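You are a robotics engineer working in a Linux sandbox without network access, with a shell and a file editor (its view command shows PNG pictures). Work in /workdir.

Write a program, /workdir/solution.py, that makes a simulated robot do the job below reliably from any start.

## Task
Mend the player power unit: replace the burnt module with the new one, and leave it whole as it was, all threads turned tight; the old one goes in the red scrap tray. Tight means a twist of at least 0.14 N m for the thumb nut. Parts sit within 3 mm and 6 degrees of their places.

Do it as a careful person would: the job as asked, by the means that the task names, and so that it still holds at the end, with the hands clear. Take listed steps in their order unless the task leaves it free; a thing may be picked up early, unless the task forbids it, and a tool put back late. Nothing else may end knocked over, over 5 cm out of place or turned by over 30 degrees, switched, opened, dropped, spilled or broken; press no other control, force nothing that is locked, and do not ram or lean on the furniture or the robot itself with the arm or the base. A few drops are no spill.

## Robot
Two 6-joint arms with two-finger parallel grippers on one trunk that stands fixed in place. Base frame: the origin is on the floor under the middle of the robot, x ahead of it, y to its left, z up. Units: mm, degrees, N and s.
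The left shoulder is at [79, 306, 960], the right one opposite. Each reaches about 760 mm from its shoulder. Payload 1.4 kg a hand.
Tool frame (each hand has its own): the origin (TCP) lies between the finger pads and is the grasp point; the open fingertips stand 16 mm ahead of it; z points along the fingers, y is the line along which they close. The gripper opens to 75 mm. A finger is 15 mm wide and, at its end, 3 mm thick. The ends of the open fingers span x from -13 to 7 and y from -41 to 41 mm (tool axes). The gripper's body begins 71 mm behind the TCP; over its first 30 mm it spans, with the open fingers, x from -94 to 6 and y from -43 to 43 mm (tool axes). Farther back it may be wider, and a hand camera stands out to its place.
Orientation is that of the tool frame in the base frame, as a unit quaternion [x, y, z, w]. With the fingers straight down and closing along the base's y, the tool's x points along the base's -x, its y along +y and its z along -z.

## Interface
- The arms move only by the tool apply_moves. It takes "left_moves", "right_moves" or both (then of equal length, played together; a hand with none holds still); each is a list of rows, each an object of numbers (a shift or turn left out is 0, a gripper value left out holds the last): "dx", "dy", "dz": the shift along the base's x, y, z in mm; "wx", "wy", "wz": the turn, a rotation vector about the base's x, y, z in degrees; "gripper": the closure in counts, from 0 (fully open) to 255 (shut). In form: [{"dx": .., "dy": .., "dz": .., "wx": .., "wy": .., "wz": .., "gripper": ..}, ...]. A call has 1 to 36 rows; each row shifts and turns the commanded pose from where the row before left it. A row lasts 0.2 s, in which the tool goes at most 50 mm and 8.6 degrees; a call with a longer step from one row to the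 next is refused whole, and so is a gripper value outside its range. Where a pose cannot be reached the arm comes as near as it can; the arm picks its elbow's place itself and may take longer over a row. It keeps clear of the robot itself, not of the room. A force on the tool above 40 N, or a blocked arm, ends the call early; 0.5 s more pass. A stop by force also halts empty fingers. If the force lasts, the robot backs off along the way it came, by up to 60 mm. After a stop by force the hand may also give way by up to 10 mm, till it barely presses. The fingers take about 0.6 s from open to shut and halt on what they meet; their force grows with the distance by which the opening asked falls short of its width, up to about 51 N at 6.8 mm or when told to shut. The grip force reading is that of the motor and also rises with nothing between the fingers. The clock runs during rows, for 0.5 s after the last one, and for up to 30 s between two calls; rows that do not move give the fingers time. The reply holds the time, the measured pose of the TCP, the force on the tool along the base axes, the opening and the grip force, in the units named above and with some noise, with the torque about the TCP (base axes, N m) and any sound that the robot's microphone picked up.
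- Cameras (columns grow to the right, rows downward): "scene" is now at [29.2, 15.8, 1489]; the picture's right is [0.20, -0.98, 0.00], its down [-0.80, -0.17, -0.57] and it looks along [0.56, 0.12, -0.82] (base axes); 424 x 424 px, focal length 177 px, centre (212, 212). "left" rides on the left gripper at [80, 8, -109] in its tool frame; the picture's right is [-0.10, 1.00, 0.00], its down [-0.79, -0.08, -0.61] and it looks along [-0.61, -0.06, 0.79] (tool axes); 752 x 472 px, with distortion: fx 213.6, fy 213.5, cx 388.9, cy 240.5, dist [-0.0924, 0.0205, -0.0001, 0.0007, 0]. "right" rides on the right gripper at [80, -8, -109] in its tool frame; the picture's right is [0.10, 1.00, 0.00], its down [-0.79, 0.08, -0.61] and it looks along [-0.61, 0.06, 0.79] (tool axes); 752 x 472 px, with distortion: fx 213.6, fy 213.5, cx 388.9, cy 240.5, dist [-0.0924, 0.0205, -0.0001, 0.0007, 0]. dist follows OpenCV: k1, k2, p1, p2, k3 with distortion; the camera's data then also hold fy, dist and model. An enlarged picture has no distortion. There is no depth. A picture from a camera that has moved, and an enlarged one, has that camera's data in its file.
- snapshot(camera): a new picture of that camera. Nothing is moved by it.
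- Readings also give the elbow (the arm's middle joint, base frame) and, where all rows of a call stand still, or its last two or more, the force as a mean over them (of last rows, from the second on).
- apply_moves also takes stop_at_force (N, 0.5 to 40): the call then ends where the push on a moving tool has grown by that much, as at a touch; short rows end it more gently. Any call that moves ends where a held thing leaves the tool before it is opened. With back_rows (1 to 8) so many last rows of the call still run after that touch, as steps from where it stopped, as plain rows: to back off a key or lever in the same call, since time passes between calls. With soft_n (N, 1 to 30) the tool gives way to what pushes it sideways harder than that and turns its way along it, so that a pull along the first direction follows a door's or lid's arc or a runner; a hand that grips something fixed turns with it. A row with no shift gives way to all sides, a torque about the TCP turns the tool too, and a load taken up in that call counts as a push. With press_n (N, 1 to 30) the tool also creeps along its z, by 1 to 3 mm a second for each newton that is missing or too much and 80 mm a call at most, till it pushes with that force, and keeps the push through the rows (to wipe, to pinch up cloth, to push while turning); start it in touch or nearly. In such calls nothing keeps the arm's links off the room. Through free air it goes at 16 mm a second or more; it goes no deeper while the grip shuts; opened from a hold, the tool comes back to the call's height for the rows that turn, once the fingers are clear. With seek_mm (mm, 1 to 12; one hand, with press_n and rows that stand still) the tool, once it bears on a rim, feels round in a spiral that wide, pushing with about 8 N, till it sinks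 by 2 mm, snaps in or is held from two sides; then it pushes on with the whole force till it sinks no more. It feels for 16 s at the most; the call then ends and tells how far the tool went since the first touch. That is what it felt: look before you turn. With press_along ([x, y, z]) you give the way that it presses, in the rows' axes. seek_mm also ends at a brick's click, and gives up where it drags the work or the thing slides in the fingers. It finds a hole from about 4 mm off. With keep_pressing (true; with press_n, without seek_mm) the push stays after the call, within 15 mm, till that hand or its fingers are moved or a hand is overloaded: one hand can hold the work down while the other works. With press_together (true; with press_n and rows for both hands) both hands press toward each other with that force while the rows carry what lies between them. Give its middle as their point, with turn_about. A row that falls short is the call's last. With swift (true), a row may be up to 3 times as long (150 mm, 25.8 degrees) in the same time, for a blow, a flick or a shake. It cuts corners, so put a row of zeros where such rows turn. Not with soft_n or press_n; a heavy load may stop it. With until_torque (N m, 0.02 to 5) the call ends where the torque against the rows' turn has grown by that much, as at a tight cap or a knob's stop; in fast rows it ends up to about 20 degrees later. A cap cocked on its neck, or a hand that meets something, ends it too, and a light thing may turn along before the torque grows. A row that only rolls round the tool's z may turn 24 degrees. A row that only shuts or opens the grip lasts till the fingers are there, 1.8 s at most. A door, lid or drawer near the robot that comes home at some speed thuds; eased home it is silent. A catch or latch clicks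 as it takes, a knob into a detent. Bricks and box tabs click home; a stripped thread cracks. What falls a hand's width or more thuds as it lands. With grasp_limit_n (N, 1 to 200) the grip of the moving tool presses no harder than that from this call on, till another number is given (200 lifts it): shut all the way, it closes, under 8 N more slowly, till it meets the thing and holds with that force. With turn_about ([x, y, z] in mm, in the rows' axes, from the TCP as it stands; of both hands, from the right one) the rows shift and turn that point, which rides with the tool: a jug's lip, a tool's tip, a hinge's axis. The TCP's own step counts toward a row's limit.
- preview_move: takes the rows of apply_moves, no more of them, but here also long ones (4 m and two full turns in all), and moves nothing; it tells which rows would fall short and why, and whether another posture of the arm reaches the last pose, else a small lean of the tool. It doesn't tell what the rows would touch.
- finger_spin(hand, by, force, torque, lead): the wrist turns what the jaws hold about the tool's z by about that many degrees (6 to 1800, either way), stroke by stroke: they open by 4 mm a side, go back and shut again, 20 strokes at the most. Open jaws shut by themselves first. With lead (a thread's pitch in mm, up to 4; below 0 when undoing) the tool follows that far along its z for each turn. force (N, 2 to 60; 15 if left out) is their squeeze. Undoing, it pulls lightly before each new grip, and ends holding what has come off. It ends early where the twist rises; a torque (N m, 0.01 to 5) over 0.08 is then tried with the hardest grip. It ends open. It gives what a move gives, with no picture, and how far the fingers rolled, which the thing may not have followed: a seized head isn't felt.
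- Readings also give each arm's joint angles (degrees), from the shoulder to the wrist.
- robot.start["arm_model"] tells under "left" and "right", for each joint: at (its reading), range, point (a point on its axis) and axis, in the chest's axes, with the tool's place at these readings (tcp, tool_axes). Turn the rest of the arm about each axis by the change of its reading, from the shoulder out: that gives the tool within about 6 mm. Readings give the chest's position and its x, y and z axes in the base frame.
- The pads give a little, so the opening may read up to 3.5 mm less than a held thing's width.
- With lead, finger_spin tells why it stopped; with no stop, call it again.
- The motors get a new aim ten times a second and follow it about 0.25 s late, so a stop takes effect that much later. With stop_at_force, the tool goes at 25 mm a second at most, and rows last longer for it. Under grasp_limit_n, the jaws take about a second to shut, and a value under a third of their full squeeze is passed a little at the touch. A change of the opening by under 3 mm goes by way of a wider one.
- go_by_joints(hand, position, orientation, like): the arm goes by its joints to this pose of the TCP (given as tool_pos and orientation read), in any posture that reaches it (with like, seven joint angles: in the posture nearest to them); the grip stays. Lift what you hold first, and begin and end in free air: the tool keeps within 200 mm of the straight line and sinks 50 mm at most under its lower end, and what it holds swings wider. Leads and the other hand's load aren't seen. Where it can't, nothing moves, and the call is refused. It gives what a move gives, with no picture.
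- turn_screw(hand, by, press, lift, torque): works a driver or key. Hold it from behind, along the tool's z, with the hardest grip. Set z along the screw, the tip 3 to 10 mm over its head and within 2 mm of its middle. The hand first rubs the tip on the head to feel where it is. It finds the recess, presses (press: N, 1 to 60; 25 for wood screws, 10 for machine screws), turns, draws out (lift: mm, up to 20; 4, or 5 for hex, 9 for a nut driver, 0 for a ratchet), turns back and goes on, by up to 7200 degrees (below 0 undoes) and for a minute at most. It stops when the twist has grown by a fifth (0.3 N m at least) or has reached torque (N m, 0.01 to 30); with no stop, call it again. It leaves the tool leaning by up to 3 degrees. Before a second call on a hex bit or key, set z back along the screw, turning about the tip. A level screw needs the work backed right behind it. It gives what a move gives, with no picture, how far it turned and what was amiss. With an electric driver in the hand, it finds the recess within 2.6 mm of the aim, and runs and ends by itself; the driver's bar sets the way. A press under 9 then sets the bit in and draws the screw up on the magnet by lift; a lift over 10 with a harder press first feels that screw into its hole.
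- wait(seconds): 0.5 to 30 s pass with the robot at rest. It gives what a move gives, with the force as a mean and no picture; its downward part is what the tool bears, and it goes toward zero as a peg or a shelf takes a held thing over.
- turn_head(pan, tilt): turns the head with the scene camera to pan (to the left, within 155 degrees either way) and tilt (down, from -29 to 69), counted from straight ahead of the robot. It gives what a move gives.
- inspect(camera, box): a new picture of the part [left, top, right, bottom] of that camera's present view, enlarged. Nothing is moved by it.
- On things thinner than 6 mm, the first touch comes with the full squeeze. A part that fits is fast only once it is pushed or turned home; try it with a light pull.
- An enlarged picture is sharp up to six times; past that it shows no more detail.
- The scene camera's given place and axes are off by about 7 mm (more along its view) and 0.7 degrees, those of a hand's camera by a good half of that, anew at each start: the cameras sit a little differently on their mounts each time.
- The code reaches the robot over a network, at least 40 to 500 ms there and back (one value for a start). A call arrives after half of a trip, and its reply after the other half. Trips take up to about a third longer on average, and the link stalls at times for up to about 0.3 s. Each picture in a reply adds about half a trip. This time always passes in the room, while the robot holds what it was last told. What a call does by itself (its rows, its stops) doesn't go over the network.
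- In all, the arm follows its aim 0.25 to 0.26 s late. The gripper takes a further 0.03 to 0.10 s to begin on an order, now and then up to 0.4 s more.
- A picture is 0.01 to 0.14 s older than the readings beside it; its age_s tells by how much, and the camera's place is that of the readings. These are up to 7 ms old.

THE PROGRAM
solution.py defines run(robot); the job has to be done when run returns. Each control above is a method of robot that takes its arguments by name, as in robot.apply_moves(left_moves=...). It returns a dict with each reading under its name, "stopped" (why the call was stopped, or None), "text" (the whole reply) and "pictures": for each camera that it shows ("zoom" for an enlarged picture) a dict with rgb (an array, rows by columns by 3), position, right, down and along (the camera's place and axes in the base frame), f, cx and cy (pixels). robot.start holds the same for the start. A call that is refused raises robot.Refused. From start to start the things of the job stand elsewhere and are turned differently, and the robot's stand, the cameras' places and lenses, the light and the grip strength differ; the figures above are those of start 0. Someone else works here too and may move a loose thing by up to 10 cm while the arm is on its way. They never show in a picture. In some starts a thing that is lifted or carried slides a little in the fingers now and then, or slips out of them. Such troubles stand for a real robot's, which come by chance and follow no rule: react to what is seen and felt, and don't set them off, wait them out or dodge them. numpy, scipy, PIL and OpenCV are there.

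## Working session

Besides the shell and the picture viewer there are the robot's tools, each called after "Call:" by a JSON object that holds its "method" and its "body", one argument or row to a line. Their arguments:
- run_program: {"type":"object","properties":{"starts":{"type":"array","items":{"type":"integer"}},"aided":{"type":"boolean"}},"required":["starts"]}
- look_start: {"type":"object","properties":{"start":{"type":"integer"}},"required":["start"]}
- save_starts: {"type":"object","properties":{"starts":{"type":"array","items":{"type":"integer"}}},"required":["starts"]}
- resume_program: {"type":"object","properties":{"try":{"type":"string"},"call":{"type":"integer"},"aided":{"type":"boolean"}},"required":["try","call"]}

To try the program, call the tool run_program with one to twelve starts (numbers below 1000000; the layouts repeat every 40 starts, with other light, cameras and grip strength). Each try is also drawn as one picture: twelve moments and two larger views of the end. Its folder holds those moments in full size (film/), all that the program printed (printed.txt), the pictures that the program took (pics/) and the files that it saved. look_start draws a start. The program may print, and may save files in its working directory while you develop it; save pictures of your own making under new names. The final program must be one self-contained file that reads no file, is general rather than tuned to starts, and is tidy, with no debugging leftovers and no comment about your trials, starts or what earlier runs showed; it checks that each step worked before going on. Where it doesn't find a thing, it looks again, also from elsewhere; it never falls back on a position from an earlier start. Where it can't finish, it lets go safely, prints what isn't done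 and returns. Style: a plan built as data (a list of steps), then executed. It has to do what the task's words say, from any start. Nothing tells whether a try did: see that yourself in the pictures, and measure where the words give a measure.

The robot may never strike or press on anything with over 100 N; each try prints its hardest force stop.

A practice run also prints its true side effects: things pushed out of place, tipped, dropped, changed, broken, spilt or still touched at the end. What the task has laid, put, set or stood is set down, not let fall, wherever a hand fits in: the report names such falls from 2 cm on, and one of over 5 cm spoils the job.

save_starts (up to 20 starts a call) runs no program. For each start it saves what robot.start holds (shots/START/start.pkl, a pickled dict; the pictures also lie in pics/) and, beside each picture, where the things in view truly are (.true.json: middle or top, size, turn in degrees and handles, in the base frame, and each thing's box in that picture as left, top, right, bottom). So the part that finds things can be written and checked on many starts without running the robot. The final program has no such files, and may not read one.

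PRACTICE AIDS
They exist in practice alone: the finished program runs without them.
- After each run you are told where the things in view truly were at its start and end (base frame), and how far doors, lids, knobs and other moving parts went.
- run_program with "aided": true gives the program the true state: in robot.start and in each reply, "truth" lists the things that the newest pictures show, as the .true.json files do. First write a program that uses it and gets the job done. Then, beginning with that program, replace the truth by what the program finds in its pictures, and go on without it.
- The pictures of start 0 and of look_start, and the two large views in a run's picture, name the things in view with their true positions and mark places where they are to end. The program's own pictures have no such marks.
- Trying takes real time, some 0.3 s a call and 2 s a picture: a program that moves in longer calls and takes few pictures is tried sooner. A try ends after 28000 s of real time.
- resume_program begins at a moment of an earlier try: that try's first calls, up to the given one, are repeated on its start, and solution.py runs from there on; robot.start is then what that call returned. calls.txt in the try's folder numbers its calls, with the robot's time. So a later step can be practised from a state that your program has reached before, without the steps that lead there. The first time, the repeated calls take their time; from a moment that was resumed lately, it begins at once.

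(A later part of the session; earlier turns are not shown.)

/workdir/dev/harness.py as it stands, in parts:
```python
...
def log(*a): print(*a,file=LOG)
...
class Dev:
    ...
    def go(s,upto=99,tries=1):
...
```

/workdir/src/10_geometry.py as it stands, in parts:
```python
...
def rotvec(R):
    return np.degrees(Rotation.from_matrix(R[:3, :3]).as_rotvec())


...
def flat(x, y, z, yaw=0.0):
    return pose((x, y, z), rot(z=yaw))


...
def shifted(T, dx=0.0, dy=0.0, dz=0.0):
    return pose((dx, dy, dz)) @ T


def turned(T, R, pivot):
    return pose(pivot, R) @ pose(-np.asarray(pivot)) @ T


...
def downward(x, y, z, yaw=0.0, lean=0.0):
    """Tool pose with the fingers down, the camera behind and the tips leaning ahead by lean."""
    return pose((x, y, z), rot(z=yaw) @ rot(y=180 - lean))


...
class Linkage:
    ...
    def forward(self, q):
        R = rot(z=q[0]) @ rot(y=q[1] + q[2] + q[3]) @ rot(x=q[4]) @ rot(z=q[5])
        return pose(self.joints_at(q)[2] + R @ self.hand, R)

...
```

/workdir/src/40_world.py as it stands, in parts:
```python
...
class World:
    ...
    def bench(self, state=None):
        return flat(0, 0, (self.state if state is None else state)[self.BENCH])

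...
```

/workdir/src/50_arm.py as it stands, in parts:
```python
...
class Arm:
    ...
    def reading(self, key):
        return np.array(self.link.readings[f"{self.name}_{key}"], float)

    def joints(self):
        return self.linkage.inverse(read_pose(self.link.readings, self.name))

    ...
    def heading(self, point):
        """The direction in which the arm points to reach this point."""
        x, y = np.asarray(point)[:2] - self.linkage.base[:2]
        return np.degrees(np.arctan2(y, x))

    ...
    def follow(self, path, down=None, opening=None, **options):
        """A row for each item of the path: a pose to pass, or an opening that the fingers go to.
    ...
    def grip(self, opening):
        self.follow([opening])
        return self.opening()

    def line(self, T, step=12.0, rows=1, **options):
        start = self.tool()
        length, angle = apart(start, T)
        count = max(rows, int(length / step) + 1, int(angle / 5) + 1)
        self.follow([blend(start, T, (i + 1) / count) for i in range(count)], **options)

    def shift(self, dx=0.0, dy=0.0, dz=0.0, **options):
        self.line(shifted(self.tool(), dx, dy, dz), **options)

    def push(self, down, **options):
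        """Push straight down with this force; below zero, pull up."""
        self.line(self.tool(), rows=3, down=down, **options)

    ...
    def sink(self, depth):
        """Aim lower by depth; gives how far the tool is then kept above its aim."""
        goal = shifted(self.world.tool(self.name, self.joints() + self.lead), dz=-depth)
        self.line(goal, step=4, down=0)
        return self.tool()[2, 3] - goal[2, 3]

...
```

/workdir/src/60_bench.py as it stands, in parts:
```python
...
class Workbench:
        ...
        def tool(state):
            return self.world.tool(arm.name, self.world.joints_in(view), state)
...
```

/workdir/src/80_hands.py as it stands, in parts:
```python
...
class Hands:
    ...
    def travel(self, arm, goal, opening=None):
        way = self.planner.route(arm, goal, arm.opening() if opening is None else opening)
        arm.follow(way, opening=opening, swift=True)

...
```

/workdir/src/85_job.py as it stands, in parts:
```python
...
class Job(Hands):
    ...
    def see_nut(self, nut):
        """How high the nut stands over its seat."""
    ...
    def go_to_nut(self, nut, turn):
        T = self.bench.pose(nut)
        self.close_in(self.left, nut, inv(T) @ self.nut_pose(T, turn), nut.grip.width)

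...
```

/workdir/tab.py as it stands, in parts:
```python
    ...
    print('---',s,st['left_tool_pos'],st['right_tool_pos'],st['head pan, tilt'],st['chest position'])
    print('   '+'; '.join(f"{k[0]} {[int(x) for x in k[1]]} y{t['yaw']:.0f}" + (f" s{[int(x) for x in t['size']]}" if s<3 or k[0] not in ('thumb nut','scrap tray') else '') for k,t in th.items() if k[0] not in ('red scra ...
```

Call:
{"method": "run_program", "body": {
  "starts": [0,3],
  "aided": true
}}

```text
start 0: the program ran to its end; ended at 167 s after 122 calls; force stops 0; side effects: none; picture: runs/035_start0/film.png
truly, at the start (base frame, mm): power unit case middle [528.0, 250.0, 780.0], turned -125.0 degrees; vented cover middle [528.0, 250.0, 793.0], turned -125.0 degrees; new module middle [508.0, -144.0, 757.0], turned 54.0 degrees; thumb nut middle [572.0, 314.0, 809.0], turned -125.0 degrees; thumb nut middle [484.0, 185.0, 809.0], turned -125.0 degrees; red scrap tray top [507.0, 42.0, 754.0], turned 117.0 degrees; scrap tray middle [507.0, 42.0, 760.0], turned 117.0 degrees; parts pad middle [615.0, -105.0, 754.0], turned -90.0 degrees
truly, at the end (base frame, mm): power unit case middle [492.0, 234.0, 780.0], turned -118.0 degrees; heat sink middle [496.0, 255.0, 781.0], turned -118.0 degrees; vented cover middle [492.0, 234.0, 793.0], turned -118.0 degrees; new module middle [508.0, -144.0, 757.0], turned 54.0 degrees; thumb nut middle [529.0, 303.0, 809.0], turned -166.0 degrees; thumb nut middle [455.0, 166.0, 809.0], turned -162.0 degrees; red scrap tray top [507.0, 42.0, 754.0], turned 117.0 degrees; scrap tray middle [507.0, 42.0, 760.0], turned 117.0 degrees; parts pad middle [615.0, -105.0, 754.0], turned -90.0 degrees; power unit leaflet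 middle [539.0, -425.0, 883.0], turned -90.0 degrees; player front panel middle [822.0, 122.0, 789.0], turned -5.0 degrees; large cross screwdriver middle [774.0, 76.0, 795.0], turned -178.0 degrees; player top cover middle [837.0, 30.0, 765.0], turned -95.0 degrees; steel rule middle [861.0, 228.0, 751.0], turned -172.0 degrees; red lead plug middle [877.0, 192.0, 791.0], turned -113.0 degrees; black lead plug middle [884.0, 208.0, 791.0], turned -113.0 degrees
truly, parts that move: tweezers leg turns from 0 (shut) to 4 (open) degrees: -0 at the start, -0 to -0 on the way, -0 at the end; meter dial turns from 0 (shut) to 180 (open) degrees: 90 at the start, 90 to 90 on the way, 90 at the end
reached step 2  42.8 #23

start 3: the program ran to its end; ended at 165 s after 123 calls; force stops 0; side effects: none; picture: runs/035_start3/film.png
truly, at the start (base frame, mm): power unit case middle [471.0, 64.0, 780.0], turned -81.0 degrees; heat sink middle [462.0, 83.0, 781.0], turned -81.0 degrees; vented cover middle [471.0, 64.0, 793.0], turned -81.0 degrees; new module middle [590.0, 48.0, 757.0], turned -103.0 degrees; thumb nut middle [459.0, 141.0, 809.0], turned -81.0 degrees; thumb nut middle [483.0, -13.0, 809.0], turned -81.0 degrees; red scrap tray top [490.0, -125.0, 754.0], turned -90.0 degrees; scrap tray middle [490.0, -125.0, 760.0], turned -90.0 degrees; power unit leaflet middle [520.0, -417.0, 883.0], turned -89.0 degrees; parts pad middle [615.0, -105.0, 754.0], turned -90.0 degrees
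truly, at the end (base frame, mm): power unit case middle [465.0, 215.0, 780.0], turned -122.0 degrees; heat sink middle [470.0, 235.0, 781.0], turned -122.0 degrees; vented cover middle [465.0, 215.0, 793.0], turned -122.0 degrees; new module middle [590.0, 48.0, 757.0], turned -103.0 degrees; thumb nut middle [506.0, 281.0, 809.0], turned -172.0 degrees; thumb nut middle [423.0, 149.0, 809.0], turned -166.0 degrees; red scrap tray top [490.0, -125.0, 754.0], turned -90.0 degrees; scrap tray middle [490.0, -125.0, 760.0], turned -90.0 degrees; parts pad middle [615.0, -105.0, 754.0], turned -90.0 degrees; power unit leaflet middle [520.0, -417.0, 883.0], turned -89.0 degrees; player front panel middle [822.0, 122.0, 789.0], turned -5.0 degrees; large cross screwdriver middle [774.0, 76.0, 795.0], turned -178.0 degrees; player top cover middle [837.0, 30.0, 765.0], turned -95.0 degrees
reached step 2  43.5 #23
```

```bash
cd /workdir; for s in 0 3; do sed -n '/===== end/,$p' runs/035_start$s/log.txt | grep -v "^ *[0-9.]* #" | sed "s/'power uni'/U/g; s/'thumb nut'/N/g" | cut -c1-170 | awk 'NR%2==0 || /U/' ; done
```

```text
[(U, [464.0, 239.0, 780.0], -93.0), (N, [468.0, 316.0, 809.0], -93.0), (N, [460.0, 161.0, 809.0], -93.0)]
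turn 6 got -5.3 [ 0.06 -0.09  0.06] [(U, [464.0, 239.0, 780.0], -93.0), (N, [468.0, 316.0, 809.0], -98.0), (N, [460.0, 161.0, 809.0], -93.0)]
turn 12 got -11.4 [0.16 0.2  0.06] [(U, [464.0, 239.0, 780.0], -93.0), (N, [468.0, 316.0, 809.0], -104.0), (N, [459.0, 161.0, 809.0], -93.0)]
turn 18 got -17.1 [0.14 0.14 0.04] [(U, [464.0, 239.0, 780.0], -93.0), (N, [468.0, 316.0, 809.0], -110.0), (N, [459.0, 161.0, 809.0], -93.0)]
turn 24 got -23.0 [0.16 0.09 0.15] [(U, [464.0, 239.0, 780.0], -93.0), (N, [468.0, 316.0, 809.0], -115.0), (N, [459.0, 161.0, 809.0], -93.0)]
turn 30 got -29.0 [0.2  0.03 0.12] [(U, [464.0, 239.0, 780.0], -93.0), (N, [468.0, 316.0, 809.0], -121.0), (N, [459.0, 161.0, 809.0], -93.0)]
turn 36 got -34.5 [0.15 0.02 0.18] [(U, [464.0, 239.0, 780.0], -93.0), (N, [468.0, 316.0, 809.0], -126.0), (N, [459.0, 161.0, 809.0], -93.0)]
turn 42 got -40.4 [ 0.15 -0.01  0.18] [(U, [464.0, 239.0, 780.0], -93.0), (N, [468.0, 317.0, 809.0], -132.0), (N, [459.0, 161.0, 809.0], -93.0)]
turn 48 got -46.3 [ 0.24 -0.07  0.15] [(U, [463.0, 239.0, 780.0], -93.0), (N, [468.0, 317.0, 809.0], -137.0), (N, [459.0, 161.0, 809.0], -93.0)]
turn 54 got -52.4 [ 0.   -0.08  0.22] [(U, [463.0, 239.0, 780.0], -94.0), (N, [468.0, 317.0, 809.0], -140.0), (N, [458.0, 161.0, 809.0], -94.0)]
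turn 60 got -58.8 [ 0.02 -0.03  0.14] [(U, [463.0, 239.0, 780.0], -94.0), (N, [468.0, 317.0, 809.0], -140.0), (N, [458.0, 161.0, 809.0], -94.0)]
turn 66 got -64.6 [-0.12  0.06  0.1 ] [(U, [463.0, 239.0, 780.0], -94.0), (N, [468.0, 317.0, 809.0], -140.0), (N, [458.0, 161.0, 809.0], -94.0)]
[(U, [463.0, 239.0, 780.0], -94.0), (N, [468.0, 317.0, 809.0], -141.0), (N, [458.0, 161.0, 809.0], -94.0)]
[(U, [463.0, 239.0, 780.0], -94.0), (N, [468.0, 317.0, 809.0], -141.0), (N, [458.0, 161.0, 809.0], -94.0)]
[(U, [463.0, 239.0, 780.0], -94.0), (N, [468.0, 317.0, 809.0], -141.0), (N, [458.0, 161.0, 809.0], -94.0)]
turn 6 got -5.4 [-0.16  0.05  0.05] [(U, [463.0, 239.0, 780.0], -94.0), (N, [468.0, 317.0, 809.0], -141.0), (N, [458.0, 161.0, 809.0], -99.0)]
turn 12 got -11.1 [ 0.09 -0.01  0.1 ] [(U, [463.0, 239.0, 780.0], -94.0), (N, [468.0, 317.0, 809.0], -141.0), (N, [458.0, 161.0, 809.0], -105.0)]
turn 18 got -17.2 [ 0.02 -0.14  0.11] [(U, [463.0, 239.0, 781.0], -94.0), (N, [468.0, 317.0, 809.0], -141.0), (N, [458.0, 161.0, 809.0], -111.0)]
turn 24 got -22.8 [-0.08  0.08  0.11] [(U, [463.0, 239.0, 780.0], -94.0), (N, [468.0, 317.0, 809.0], -141.0), (N, [458.0, 161.0, 809.0], -117.0)]
turn 30 got -28.6 [-0.09  0.14  0.15] [(U, [463.0, 239.0, 780.0], -94.0), (N, [468.0, 317.0, 809.0], -141.0), (N, [458.0, 161.0, 809.0], -123.0)]
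turn 36 got -35.2 [-0.03  0.18  0.07] [(U, [466.0, 237.0, 780.0], -97.0), (N, [476.0, 314.0, 809.0], -144.0), (N, [457.0, 159.0, 809.0], -129.0)]
turn 42 got -40.7 [-0.1   0.18  0.19] [(U, [467.0, 237.0, 780.0], -97.0), (N, [477.0, 314.0, 809.0], -145.0), (N, [457.0, 159.0, 809.0], -135.0)]
turn 48 got -46.7 [-0.06  0.27  0.15] [(U, [471.0, 238.0, 780.0], -102.0), (N, [487.0, 315.0, 809.0], -149.0), (N, [455.0, 162.0, 809.0], -141.0)]
turn 54 got -52.9 [-0.08  0.3   0.14] [(U, [478.0, 239.0, 781.0], -107.0), (N, [501.0, 314.0, 809.0], -154.0), (N, [455.0, 165.0, 809.0], -147.0)]
turn 60 got -58.6 [ 0.01 -0.14  0.09] [(U, [481.0, 237.0, 781.0], -110.0), (N, [508.0, 310.0, 809.0], -157.0), (N, [454.0, 163.0, 809.0], -153.0)]
turn 66 got -64.5 [-0.03  0.03  0.17] [(U, [489.0, 237.0, 780.0], -115.0), (N, [522.0, 308.0, 809.0], -163.0), (N, [455.0, 167.0, 809.0], -158.0)]
[(U, [492.0, 234.0, 780.0], -118.0), (N, [529.0, 303.0, 809.0], -166.0), (N, [455.0, 166.0, 809.0], -162.0)]
[(U, [492.0, 234.0, 780.0], -118.0), (N, [529.0, 303.0, 809.0], -166.0), (N, [455.0, 166.0, 809.0], -162.0)]
  File "solution.py", line 14, in run
                                                                                              ~~~~~~~~~^^^
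    self.bench.see_unit(self.left)
  File "/workdir/src/60_bench.py", line 99, in see_unit
core.Setback: the power unit does not show where it stood
[(U, [457.0, 217.0, 780.0], -95.0), (N, [463.0, 295.0, 809.0], -95.0), (N, [450.0, 139.0, 809.0], -95.0)]
turn 6 got -5.5 [0.14 0.13 0.01] [(U, [457.0, 217.0, 780.0], -95.0), (N, [463.0, 295.0, 809.0], -100.0), (N, [450.0, 139.0, 809.0], -95.0)]
turn 12 got -11.1 [0.16 0.07 0.08] [(U, [457.0, 217.0, 780.0], -95.0), (N, [463.0, 295.0, 809.0], -105.0), (N, [450.0, 139.0, 809.0], -95.0)]
turn 18 got -16.9 [0.21 0.13 0.08] [(U, [457.0, 217.0, 780.0], -95.0), (N, [463.0, 295.0, 809.0], -111.0), (N, [450.0, 139.0, 809.0], -95.0)]
turn 24 got -22.8 [-0.07  0.08  0.06] [(U, [457.0, 217.0, 780.0], -95.0), (N, [463.0, 295.0, 809.0], -117.0), (N, [450.0, 139.0, 809.0], -95.0)]
turn 30 got -28.8 [ 0.21 -0.01  0.06] [(U, [457.0, 217.0, 780.0], -95.0), (N, [463.0, 295.0, 809.0], -123.0), (N, [450.0, 139.0, 809.0], -95.0)]
turn 36 got -34.6 [ 0.   -0.03  0.17] [(U, [457.0, 217.0, 780.0], -95.0), (N, [463.0, 295.0, 809.0], -128.0), (N, [450.0, 139.0, 809.0], -95.0)]
turn 42 got -40.2 [0.05 0.05 0.1 ] [(U, [456.0, 217.0, 780.0], -95.0), (N, [463.0, 295.0, 809.0], -133.0), (N, [450.0, 139.0, 809.0], -95.0)]
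turn 48 got -45.9 [ 0.12 -0.18  0.21] [(U, [455.0, 217.0, 780.0], -96.0), (N, [463.0, 294.0, 809.0], -139.0), (N, [446.0, 139.0, 809.0], -96.0)]
turn 54 got -52.0 [0.07 0.1  0.21] [(U, [450.0, 218.0, 780.0], -100.0), (N, [463.0, 294.0, 809.0], -144.0), (N, [437.0, 141.0, 809.0], -100.0)]
turn 60 got -57.7 [0.09 0.04 0.27] [(U, [448.0, 218.0, 780.0], -101.0), (N, [464.0, 294.0, 809.0], -150.0), (N, [433.0, 141.0, 809.0], -101.0)]
turn 66 got -63.9 [-0.14 -0.04  0.25] [(U, [446.0, 219.0, 780.0], -104.0), (N, [465.0, 294.0, 809.0], -153.0), (N, [427.0, 143.0, 809.0], -104.0)]
[(U, [446.0, 219.0, 780.0], -104.0), (N, [465.0, 294.0, 809.0], -153.0), (N, [427.0, 143.0, 809.0], -104.0)]
[(U, [446.0, 219.0, 780.0], -104.0), (N, [465.0, 294.0, 809.0], -153.0), (N, [427.0, 143.0, 809.0], -104.0)]
[(U, [446.0, 219.0, 781.0], -104.0), (N, [465.0, 294.0, 809.0], -153.0), (N, [427.0, 143.0, 809.0], -104.0)]
turn 6 got -5.4 [-0.15 -0.14  0.01] [(U, [446.0, 219.0, 781.0], -104.0), (N, [465.0, 294.0, 809.0], -153.0), (N, [427.0, 143.0, 809.0], -109.0)]
turn 12 got -11.0 [0.2  0.08 0.05] [(U, [446.0, 219.0, 780.0], -104.0), (N, [465.0, 294.0, 809.0], -153.0), (N, [427.0, 143.0, 809.0], -114.0)]
turn 18 got -17.0 [ 0.02 -0.04  0.12] [(U, [446.0, 219.0, 780.0], -104.0), (N, [465.0, 294.0, 809.0], -153.0), (N, [427.0, 143.0, 809.0], -119.0)]
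turn 24 got -23.1 [-0.19 -0.06  0.06] [(U, [446.0, 219.0, 781.0], -104.0), (N, [465.0, 294.0, 809.0], -153.0), (N, [427.0, 143.0, 809.0], -125.0)]
turn 30 got -28.6 [ 0.04 -0.05  0.1 ] [(U, [446.0, 219.0, 780.0], -104.0), (N, [465.0, 294.0, 809.0], -153.0), (N, [427.0, 143.0, 809.0], -130.0)]
turn 36 got -34.5 [-0.02  0.01  0.07] [(U, [446.0, 219.0, 780.0], -104.0), (N, [465.0, 294.0, 809.0], -153.0), (N, [427.0, 143.0, 809.0], -136.0)]
turn 42 got -40.5 [ 0.02 -0.03  0.15] [(U, [447.0, 218.0, 780.0], -105.0), (N, [468.0, 293.0, 809.0], -155.0), (N, [426.0, 143.0, 809.0], -141.0)]
turn 48 got -46.0 [ 0.02 -0.02  0.21] [(U, [447.0, 218.0, 780.0], -106.0), (N, [468.0, 293.0, 809.0], -155.0), (N, [425.0, 143.0, 809.0], -146.0)]
turn 54 got -52.6 [-0.06  0.05  0.12] [(U, [450.0, 217.0, 780.0], -110.0), (N, [477.0, 290.0, 809.0], -159.0), (N, [423.0, 143.0, 809.0], -152.0)]
turn 60 got -58.8 [-0.05 -0.14  0.09] [(U, [455.0, 218.0, 781.0], -115.0), (N, [488.0, 288.0, 809.0], -164.0), (N, [422.0, 147.0, 809.0], -158.0)]
turn 66 got -64.5 [0.1  0.19 0.15] [(U, [462.0, 217.0, 780.0], -120.0), (N, [500.0, 285.0, 809.0], -169.0), (N, [423.0, 149.0, 809.0], -164.0)]
[(U, [465.0, 215.0, 780.0], -122.0), (N, [506.0, 281.0, 809.0], -172.0), (N, [423.0, 149.0, 809.0], -166.0)]
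[(U, [465.0, 215.0, 780.0], -122.0), (N, [506.0, 281.0, 809.0], -172.0), (N, [423.0, 149.0, 809.0], -166.0)]
  File "solution.py", line 14, in run
                                                                                              ~~~~~~~~~^^^
    self.bench.see_unit(self.left)
  File "/workdir/src/60_bench.py", line 99, in see_unit
core.Setback: the power unit does not show where it stood
```

```bash
cd /workdir; cat > solution.py <<'E'
import sys; sys.path.insert(0,'/workdir/dev')
from harness import *
def run(robot):
    d=Dev(robot); j=d.job; L=j.left; d.go(upto=2); K=L.linkage
    def tr():
        r=robot.snapshot(camera='scene'); return [(t['centre'],t.get('yaw')) for t in r['truth'] if 'nut' in t['name'] or 'case' in t['name']]
    def J(q):
        T=K.forward(q); return np.array([np.r_[(K.forward(q+.01*e)[:3,3]-T[:3,3])/1000, np.radians(rotvec(K.forward(q+.01*e)[:3,:3]@T[:3,:3].T))]/np.radians(.01) for e in np.eye(6)])
    def show(tag,more=''):
        q=L.joints(); lag=L.slack+L.lead; w=np.r_[L.reading('contact_force'),L.reading('ft_torque')]
        log('@',tag,'lag',lag.round(2),'tau_ft',(-J(q)@w).round(2),'ft',w,'w_lag',-np.linalg.solve(J(q),np.radians(lag)*JOINT_STIFFNESS).round(2),more)
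    try:
      p=np.array([430,450,j.world.bench()[2,3]]); T=downward(*p,L.heading(p),62)@flat(0,0,-16,-90)
      j.travel(L,shifted(T,dz=60),1); L.line(shifted(T,dz=10)); L.sink(14)
      for f in (1,3,6,9,12,15,12,9,6,3,1):
          P=L.tool(); L.follow([P]*6,down=f); show('F%d'%f)
      L.push(0); L.shift(dz=80)
      for name,press in (('left nut',14),('right nut',10)):
        t=j.things[name]; j.go_to_nut(t,30); L.grip(0); L.push(press); start=L.tool(); log(tr(),L.reading('gripper_force'))
        for turn in range(3,76,3):
            T=turned(start,rot(z=-turn),start[:3,3]); L.follow([T,T,T,T],down=press)
            show('turn %d'%turn,tr() if turn%9==0 or turn>36 else '')
        L.push(0); L.grip(36); L.shift(dz=32); j.see_nut(t)
    except Exception: log(traceback.format_exc())
E
```

```text
(no output)
```

Call:
{"method": "run_program", "body": {
  "starts": [0,3],
  "aided": true
}}

```text
start 0: the program ran to its end; ended at 215 s after 152 calls; force stops 0; side effects: none; picture: runs/036_start0/film.png
truly, at the start (base frame, mm): power unit case middle [528.0, 250.0, 780.0], turned -125.0 degrees; vented cover middle [528.0, 250.0, 793.0], turned -125.0 degrees; new module middle [508.0, -144.0, 757.0], turned 54.0 degrees; thumb nut middle [572.0, 314.0, 809.0], turned -125.0 degrees; thumb nut middle [484.0, 185.0, 809.0], turned -125.0 degrees; red scrap tray top [507.0, 42.0, 754.0], turned 117.0 degrees; scrap tray middle [507.0, 42.0, 760.0], turned 117.0 degrees; parts pad middle [615.0, -105.0, 754.0], turned -90.0 degrees
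truly, at the end (base frame, mm): power unit case middle [475.0, 244.0, 780.0], turned -101.0 degrees; vented cover middle [475.0, 244.0, 793.0], turned -101.0 degrees; new module middle [508.0, -144.0, 757.0], turned 54.0 degrees; thumb nut middle [490.0, 321.0, 809.0], turned -155.0 degrees; thumb nut middle [461.0, 167.0, 809.0], turned -163.0 degrees; red scrap tray top [507.0, 42.0, 754.0], turned 117.0 degrees; scrap tray middle [507.0, 42.0, 760.0], turned 117.0 degrees; parts pad middle [615.0, -105.0, 754.0], turned -90.0 degrees; player front panel middle [822.0, 122.0, 789.0], turned -5.0 degrees; power unit leaflet middle [539.0, -425.0, 883.0], turned -90.0 degrees; large cross screwdriver middle [774.0, 76.0, 795.0], turned -178.0 degrees; player top cover middle [837.0, 30.0, 765.0], turned -95.0 degrees; steel rule middle [861.0, 228.0, 751.0], turned -172.0 degrees
truly, parts that move: tweezers leg turns from 0 (shut) to 4 (open) degrees: -0 at the start, -0 to -0 on the way, -0 at the end; meter dial turns from 0 (shut) to 180 (open) degrees: 90 at the start, 90 to 90 on the way, 90 at the end; narrow ribbon cable turns from -12 (shut) to 80 (open) degrees: 2 at the start, 2 to 2 on the way, 2 at the end; wide ribbon cable turns from -12 (shut) to 80 (open) degrees: -0 at the start, -0 to -0 on the way, -0 at the end
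reached step 2  45.0 #23

start 3: the program ran to its end; ended at 211 s after 152 calls; force stops 0; side effects: none; picture: runs/036_start3/film.png
truly, at the start (base frame, mm): power unit case middle [471.0, 64.0, 780.0], turned -81.0 degrees; heat sink middle [462.0, 83.0, 781.0], turned -81.0 degrees; vented cover middle [471.0, 64.0, 793.0], turned -81.0 degrees; new module middle [590.0, 48.0, 757.0], turned -103.0 degrees; thumb nut middle [459.0, 141.0, 809.0], turned -81.0 degrees; thumb nut middle [483.0, -13.0, 809.0], turned -81.0 degrees; red scrap tray top [490.0, -125.0, 754.0], turned -90.0 degrees; scrap tray middle [490.0, -125.0, 760.0], turned -90.0 degrees; power unit leaflet middle [520.0, -417.0, 883.0], turned -89.0 degrees; parts pad middle [615.0, -105.0, 754.0], turned -90.0 degrees
truly, at the end (base frame, mm): power unit case middle [472.0, 211.0, 780.0], turned -110.0 degrees; heat sink middle [473.0, 233.0, 781.0], turned -110.0 degrees; vented cover middle [472.0, 211.0, 793.0], turned -110.0 degrees; new module middle [590.0, 48.0, 757.0], turned -103.0 degrees; thumb nut middle [499.0, 285.0, 809.0], turned -164.0 degrees; thumb nut middle [446.0, 138.0, 809.0], turned -168.0 degrees; red scrap tray top [490.0, -125.0, 754.0], turned -90.0 degrees; scrap tray middle [490.0, -125.0, 760.0], turned -90.0 degrees; parts pad middle [615.0, -105.0, 754.0], turned -90.0 degrees; power unit leaflet middle [520.0, -417.0, 883.0], turned -89.0 degrees; player front panel middle [822.0, 122.0, 789.0], turned -5.0 degrees; large cross screwdriver middle [774.0, 76.0, 795.0], turned -178.0 degrees; player top cover middle [837.0, 30.0, 765.0], turned -95.0 degrees
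reached step 2  45.9 #23
```

```bash
cd /workdir; grep "^@ F" runs/036_start0/log.txt | tr -s ' ' | cut -c1-200; for s in 0 3; do grep "^@ turn\|^\[\|Setback" runs/036_start$s/log.txt | tr -s ' ' | python3 -c "
import sys,re
for l in sys.stdin:
    if not l.startswith('@'): print(l[:150].strip()); continue
    v=[[float(x) for x in g.split()] for g in re.findall(r'\[([-0-9. ]+)\]',l)[:4]]; y=[float(x) for x in re.findall(r'\], (-?[0-9.]+)\)',l)]
    print(l.split()[2],'lag6',v[0][5],'ftz',v[2][5],'Fz',v[2][2],'wz',v[3][5],y)
"; done
```

```text
@ F1 lag [ 0.21 0.4 -0.04 1.03 0.1 0.29] tau_ft [ 0.21 0.59 0.16 0.34 -0.15 0.04] ft [ 0. -0.6 1.8 0.03 0. 0. ] w_lag [ 0.48 -1.35 2.63 0.04 0.4 0.25] 
@ F3 lag [-0.08 0.83 0.26 3.18 -0.6 0.56] tau_ft [-0.09 1.55 0.42 0.86 -0.11 0.15] ft [-0.7 -0.1 4.8 0.02 0.05 0.02] w_lag [-0.2 0.54 3.73 -0.09 0.19 -0.11] 
@ F6 lag [ 0.04 1.37 0.6 7.24 -1.05 1.37] tau_ft [-0.49 1.18 0.19 0.65 0.07 0.16] ft [-1.5 0.6 3.9 -0.02 0.02 0.05] w_lag [-0.37 -0.65 4.5 0.16 -0.42 0.12] 
@ F9 lag [ 0. 2.33 0.9 10.36 -1.69 2. ] tau_ft [-0.58 1.9 0.92 1.06 0.1 0.17] ft [-0.3 1.6 5. 0.01 0.03 -0.03] w_lag [-0.01 -0.04 9.19 -0.01 0.04 0.01] 
@ F12 lag [ 0.07 3.08 1.21 13.83 -2.12 2.83] tau_ft [ 0.04 1.81 0.68 1.03 -0.15 0.15] ft [-0.1 -0.2 5.1 0.06 0.01 0.02] w_lag [ 0.24 -0.47 12.05 0.02 0.02 0.11] 
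@ F15 lag [-0.02 4. 1.34 17.18 -2.88 3.29] tau_ft [-0.39 1.73 0.52 0.97 -0.01 0.17] ft [-1.1 0.6 5.2 0.02 0.02 0.01] w_lag [-0.58 -0.14 16.83 -0.07 0.33 -0.01] 
@ F12 lag [ 0.12 3.06 1.53 13.82 -2.14 3.07] tau_ft [-0.51 0.77 -0.32 0.43 0.06 0.04] ft [-2.8 0.2 3.5 0.04 0.05 0.01] w_lag [ 1.73 0.03 10.91 -0.03 -0.07 0.08] 
@ F9 lag [ 0.33 2.6 3.52 9.81 -1.59 2.4 ] tau_ft [ 0.49 -0.06 0.12 -0.03 -0.18 -0. ] ft [ 1.1 -0.8 -0.5 0. -0.03 -0.02] w_lag [12.42 5.89 3.72 -0.49 0.29 -0.66] 
@ F6 lag [ 0.22 2.33 5.17 6.96 -1.27 2.25] tau_ft [ 0.25 0.13 0.1 0.06 -0.09 0. ] ft [ 0.5 -0.4 0.3 0. 0.03 -0.01] w_lag [20.58 12.03 -1.22 -0.8 0.19 -1.5 ] 
@ F3 lag [ 0.16 1.24 5.55 3.87 -0.82 1.32] tau_ft [ 0.29 -0.15 -0.15 -0.08 -0.1 -0. ] ft [ 0.1 -0.7 -0.2 -0.01 0.01 0.02] w_lag [23.98 14.6 -7.51 -0.44 -0.91 -1.9 ] 
@ F1 lag [ 0.26 0.71 6.56 1.43 -0.31 1.42] tau_ft [-0.15 -0.07 -0.02 -0.03 0.05 -0.02] ft [-0.1 0.3 -0.2 0.01 -0.01 -0.01] w_lag [ 31.84 18.84 -10.9 -0.18 -1.76 -2.41] 
[([466.0, 241.0, 780.0], -93.0), ([470.0, 319.0, 809.0], -93.0), ([462.0, 164.0, 809.0], -93.0)] 50.9
3 lag6 0.95 ftz 0.04 Fz 13.7 wz 0.22 []
6 lag6 0.3 ftz 0.01 Fz 13.6 wz 0.05 []
9 lag6 0.61 ftz 0.08 Fz 13.6 wz 0.14 [-93.0, -101.0, -93.0]
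12 lag6 0.87 ftz 0.04 Fz 15.1 wz 0.2 []
15 lag6 0.68 ftz 0.09 Fz 15.1 wz 0.17 []
18 lag6 1.02 ftz 0.12 Fz 13.7 wz 0.24 [-93.0, -109.0, -93.0]
21 lag6 0.91 ftz 0.05 Fz 14.2 wz 0.2 []
24 lag6 1.05 ftz 0.13 Fz 14.9 wz 0.21 []
27 lag6 1.29 ftz 0.17 Fz 14.5 wz 0.24 [-93.0, -118.0, -93.0]
30 lag6 1.18 ftz 0.1 Fz 14.6 wz 0.21 []
33 lag6 1.38 ftz 0.06 Fz 12.5 wz 0.25 []
36 lag6 1.35 ftz 0.12 Fz 13.8 wz 0.23 [-93.0, -126.0, -93.0]
39 lag6 1.76 ftz 0.16 Fz 14.2 wz 0.3 [-93.0, -129.0, -93.0]
42 lag6 1.54 ftz 0.19 Fz 14.3 wz 0.19 [-93.0, -132.0, -93.0]
45 lag6 1.78 ftz 0.17 Fz 14.5 wz 0.24 [-93.0, -134.0, -93.0]
48 lag6 1.59 ftz 0.16 Fz 13.7 wz 0.3 [-93.0, -136.0, -93.0]
51 lag6 1.36 ftz 0.06 Fz 14.3 wz 0.12 [-93.0, -136.0, -93.0]
54 lag6 1.68 ftz 0.14 Fz 13.6 wz 0.24 [-93.0, -136.0, -93.0]
57 lag6 0.92 ftz 0.02 Fz 14.0 wz 0.15 [-93.0, -136.0, -93.0]
60 lag6 0.97 ftz 0.09 Fz 13.4 wz 0.04 [-93.0, -137.0, -93.0]
63 lag6 1.37 ftz 0.14 Fz 14.4 wz 0.07 [-93.0, -137.0, -93.0]
66 lag6 2.05 ftz 0.25 Fz 13.3 wz 0.14 [-93.0, -138.0, -93.0]
69 lag6 2.16 ftz 0.28 Fz 13.4 wz 0.29 [-93.0, -140.0, -93.0]
72 lag6 1.94 ftz 0.18 Fz 11.1 wz 0.43 [-93.0, -143.0, -93.0]
75 lag6 0.63 ftz 0.06 Fz 13.8 wz -0.11 [-93.0, -147.0, -93.0]
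[([466.0, 242.0, 780.0], -93.0), ([470.0, 319.0, 809.0], -147.0), ([462.0, 164.0, 809.0], -93.0)] 51.1
3 lag6 0.96 ftz 0.05 Fz 10.0 wz 0.29 []
6 lag6 0.58 ftz 0.0 Fz 10.4 wz 0.19 []
9 lag6 1.03 ftz 0.07 Fz 9.8 wz 0.21 [-93.0, -147.0, -101.0]
12 lag6 0.94 ftz 0.06 Fz 12.1 wz 0.28 []
15 lag6 0.94 ftz 0.08 Fz 11.2 wz 0.11 []
18 lag6 1.09 ftz 0.13 Fz 9.2 wz 0.25 [-93.0, -147.0, -110.0]
21 lag6 0.9 ftz 0.09 Fz 12.0 wz 0.14 []
24 lag6 1.52 ftz 0.14 Fz 9.1 wz 0.24 []
27 lag6 1.24 ftz 0.1 Fz 10.9 wz 0.22 [-93.0, -147.0, -119.0]
30 lag6 1.53 ftz 0.2 Fz 11.5 wz 0.26 []
33 lag6 1.46 ftz 0.18 Fz 10.0 wz 0.25 []
36 lag6 1.68 ftz 0.17 Fz 8.8 wz 0.28 [-93.0, -147.0, -128.0]
39 lag6 1.84 ftz 0.17 Fz 11.0 wz 0.31 [-93.0, -147.0, -130.0]
42 lag6 1.92 ftz 0.23 Fz 11.1 wz 0.37 [-93.0, -147.0, -133.0]
45 lag6 2.11 ftz 0.24 Fz 12.4 wz 0.31 [-93.0, -147.0, -136.0]
48 lag6 2.05 ftz 0.25 Fz 11.0 wz 0.25 [-93.0, -147.0, -139.0]
51 lag6 2.24 ftz 0.26 Fz 8.7 wz 0.32 [-93.0, -147.0, -142.0]
54 lag6 2.33 ftz 0.27 Fz 10.3 wz 0.41 [-93.0, -148.0, -144.0]
57 lag6 1.62 ftz 0.17 Fz 9.8 wz 0.26 [-95.0, -149.0, -148.0]
60 lag6 2.82 ftz 0.31 Fz 10.6 wz 0.53 [-95.0, -149.0, -149.0]
63 lag6 2.12 ftz 0.24 Fz 10.9 wz 0.26 [-95.0, -150.0, -153.0]
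66 lag6 2.1 ftz 0.29 Fz 13.4 wz 0.24 [-97.0, -152.0, -156.0]
69 lag6 2.66 ftz 0.3 Fz 8.8 wz 0.29 [-98.0, -152.0, -158.0]
72 lag6 1.85 ftz 0.21 Fz 9.6 wz 0.18 [-101.0, -155.0, -161.0]
75 lag6 2.76 ftz 0.39 Fz 10.2 wz 0.64 [-101.0, -155.0, -163.0]
[([456.0, 217.0, 780.0], -95.0), ([463.0, 295.0, 809.0], -95.0), ([449.0, 139.0, 809.0], -95.0)] 59.6
3 lag6 0.9 ftz 0.02 Fz 14.4 wz 0.25 []
6 lag6 0.53 ftz 0.03 Fz 13.8 wz 0.09 []
9 lag6 0.98 ftz 0.07 Fz 13.0 wz 0.14 [-95.0, -103.0, -95.0]
12 lag6 0.36 ftz 0.03 Fz 14.3 wz 0.05 []
15 lag6 1.07 ftz 0.1 Fz 15.1 wz 0.16 []
18 lag6 0.76 ftz 0.07 Fz 15.0 wz 0.13 [-95.0, -112.0, -95.0]
21 lag6 1.15 ftz 0.09 Fz 14.1 wz 0.19 []
24 lag6 0.92 ftz 0.07 Fz 13.9 wz 0.15 []
27 lag6 1.28 ftz 0.12 Fz 13.5 wz 0.22 [-95.0, -120.0, -95.0]
30 lag6 1.32 ftz 0.12 Fz 14.9 wz 0.23 []
33 lag6 1.55 ftz 0.15 Fz 14.0 wz 0.28 []
36 lag6 1.53 ftz 0.21 Fz 13.4 wz 0.28 [-95.0, -129.0, -95.0]
39 lag6 1.66 ftz 0.17 Fz 13.2 wz 0.33 [-95.0, -131.0, -95.0]
42 lag6 1.46 ftz 0.17 Fz 13.8 wz 0.28 [-95.0, -135.0, -95.0]
45 lag6 1.98 ftz 0.23 Fz 13.9 wz 0.41 [-95.0, -137.0, -95.0]
48 lag6 1.99 ftz 0.2 Fz 13.9 wz 0.46 [-95.0, -140.0, -95.0]
51 lag6 2.14 ftz 0.25 Fz 13.9 wz 0.39 [-95.0, -142.0, -95.0]
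54 lag6 2.13 ftz 0.24 Fz 13.1 wz 0.44 [-95.0, -144.0, -95.0]
57 lag6 1.77 ftz 0.16 Fz 14.6 wz 0.39 [-95.0, -145.0, -95.0]
60 lag6 2.01 ftz 0.08 Fz 14.3 wz 0.46 [-95.0, -145.0, -95.0]
63 lag6 1.47 ftz 0.12 Fz 14.1 wz 0.37 [-95.0, -145.0, -95.0]
66 lag6 1.6 ftz 0.17 Fz 12.6 wz 0.38 [-95.0, -145.0, -95.0]
69 lag6 1.91 ftz 0.12 Fz 15.5 wz 0.44 [-96.0, -146.0, -95.0]
72 lag6 2.39 ftz 0.21 Fz 13.7 wz 0.51 [-96.0, -147.0, -96.0]
75 lag6 2.41 ftz 0.19 Fz 13.1 wz 0.54 [-96.0, -150.0, -96.0]
[([456.0, 217.0, 780.0], -96.0), ([463.0, 294.0, 809.0], -150.0), ([448.0, 139.0, 809.0], -96.0)] 60.1
3 lag6 0.86 ftz 0.06 Fz 10.5 wz 0.24 []
6 lag6 0.87 ftz 0.08 Fz 10.6 wz 0.23 []
9 lag6 0.64 ftz 0.06 Fz 10.2 wz 0.24 [-96.0, -150.0, -104.0]
12 lag6 0.91 ftz 0.08 Fz 11.3 wz 0.25 []
15 lag6 0.87 ftz 0.08 Fz 10.3 wz 0.18 []
18 lag6 1.04 ftz 0.06 Fz 9.5 wz 0.21 [-96.0, -150.0, -113.0]
21 lag6 1.05 ftz 0.11 Fz 12.6 wz 0.24 []
24 lag6 1.33 ftz 0.16 Fz 9.6 wz 0.29 []
27 lag6 1.24 ftz 0.12 Fz 11.2 wz 0.23 [-96.0, -150.0, -122.0]
30 lag6 1.27 ftz 0.16 Fz 11.7 wz 0.23 []
33 lag6 1.5 ftz 0.19 Fz 12.9 wz 0.26 []
36 lag6 1.58 ftz 0.16 Fz 11.2 wz 0.29 [-96.0, -150.0, -131.0]
39 lag6 1.61 ftz 0.11 Fz 11.5 wz 0.3 [-96.0, -150.0, -134.0]
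42 lag6 2.08 ftz 0.17 Fz 10.6 wz 0.39 [-96.0, -150.0, -136.0]
45 lag6 1.69 ftz 0.27 Fz 10.2 wz 0.29 [-96.0, -151.0, -139.0]
48 lag6 1.99 ftz 0.19 Fz 10.4 wz 0.3 [-96.0, -151.0, -142.0]
51 lag6 1.83 ftz 0.21 Fz 10.9 wz 0.37 [-97.0, -151.0, -145.0]
54 lag6 1.52 ftz 0.16 Fz 10.5 wz 0.26 [-99.0, -153.0, -149.0]
57 lag6 2.56 ftz 0.3 Fz 9.8 wz 0.38 [-99.0, -154.0, -151.0]
60 lag6 1.95 ftz 0.22 Fz 14.1 wz 0.4 [-101.0, -155.0, -154.0]
63 lag6 1.32 ftz 0.19 Fz 11.0 wz 0.21 [-104.0, -159.0, -158.0]
66 lag6 2.74 ftz 0.3 Fz 10.0 wz 0.5 [-104.0, -159.0, -159.0]
69 lag6 2.11 ftz 0.27 Fz 10.2 wz 0.35 [-106.0, -161.0, -163.0]
72 lag6 1.9 ftz 0.26 Fz 10.1 wz 0.43 [-108.0, -163.0, -166.0]
75 lag6 2.38 ftz 0.26 Fz 10.3 wz 0.44 [-110.0, -164.0, -168.0]
```

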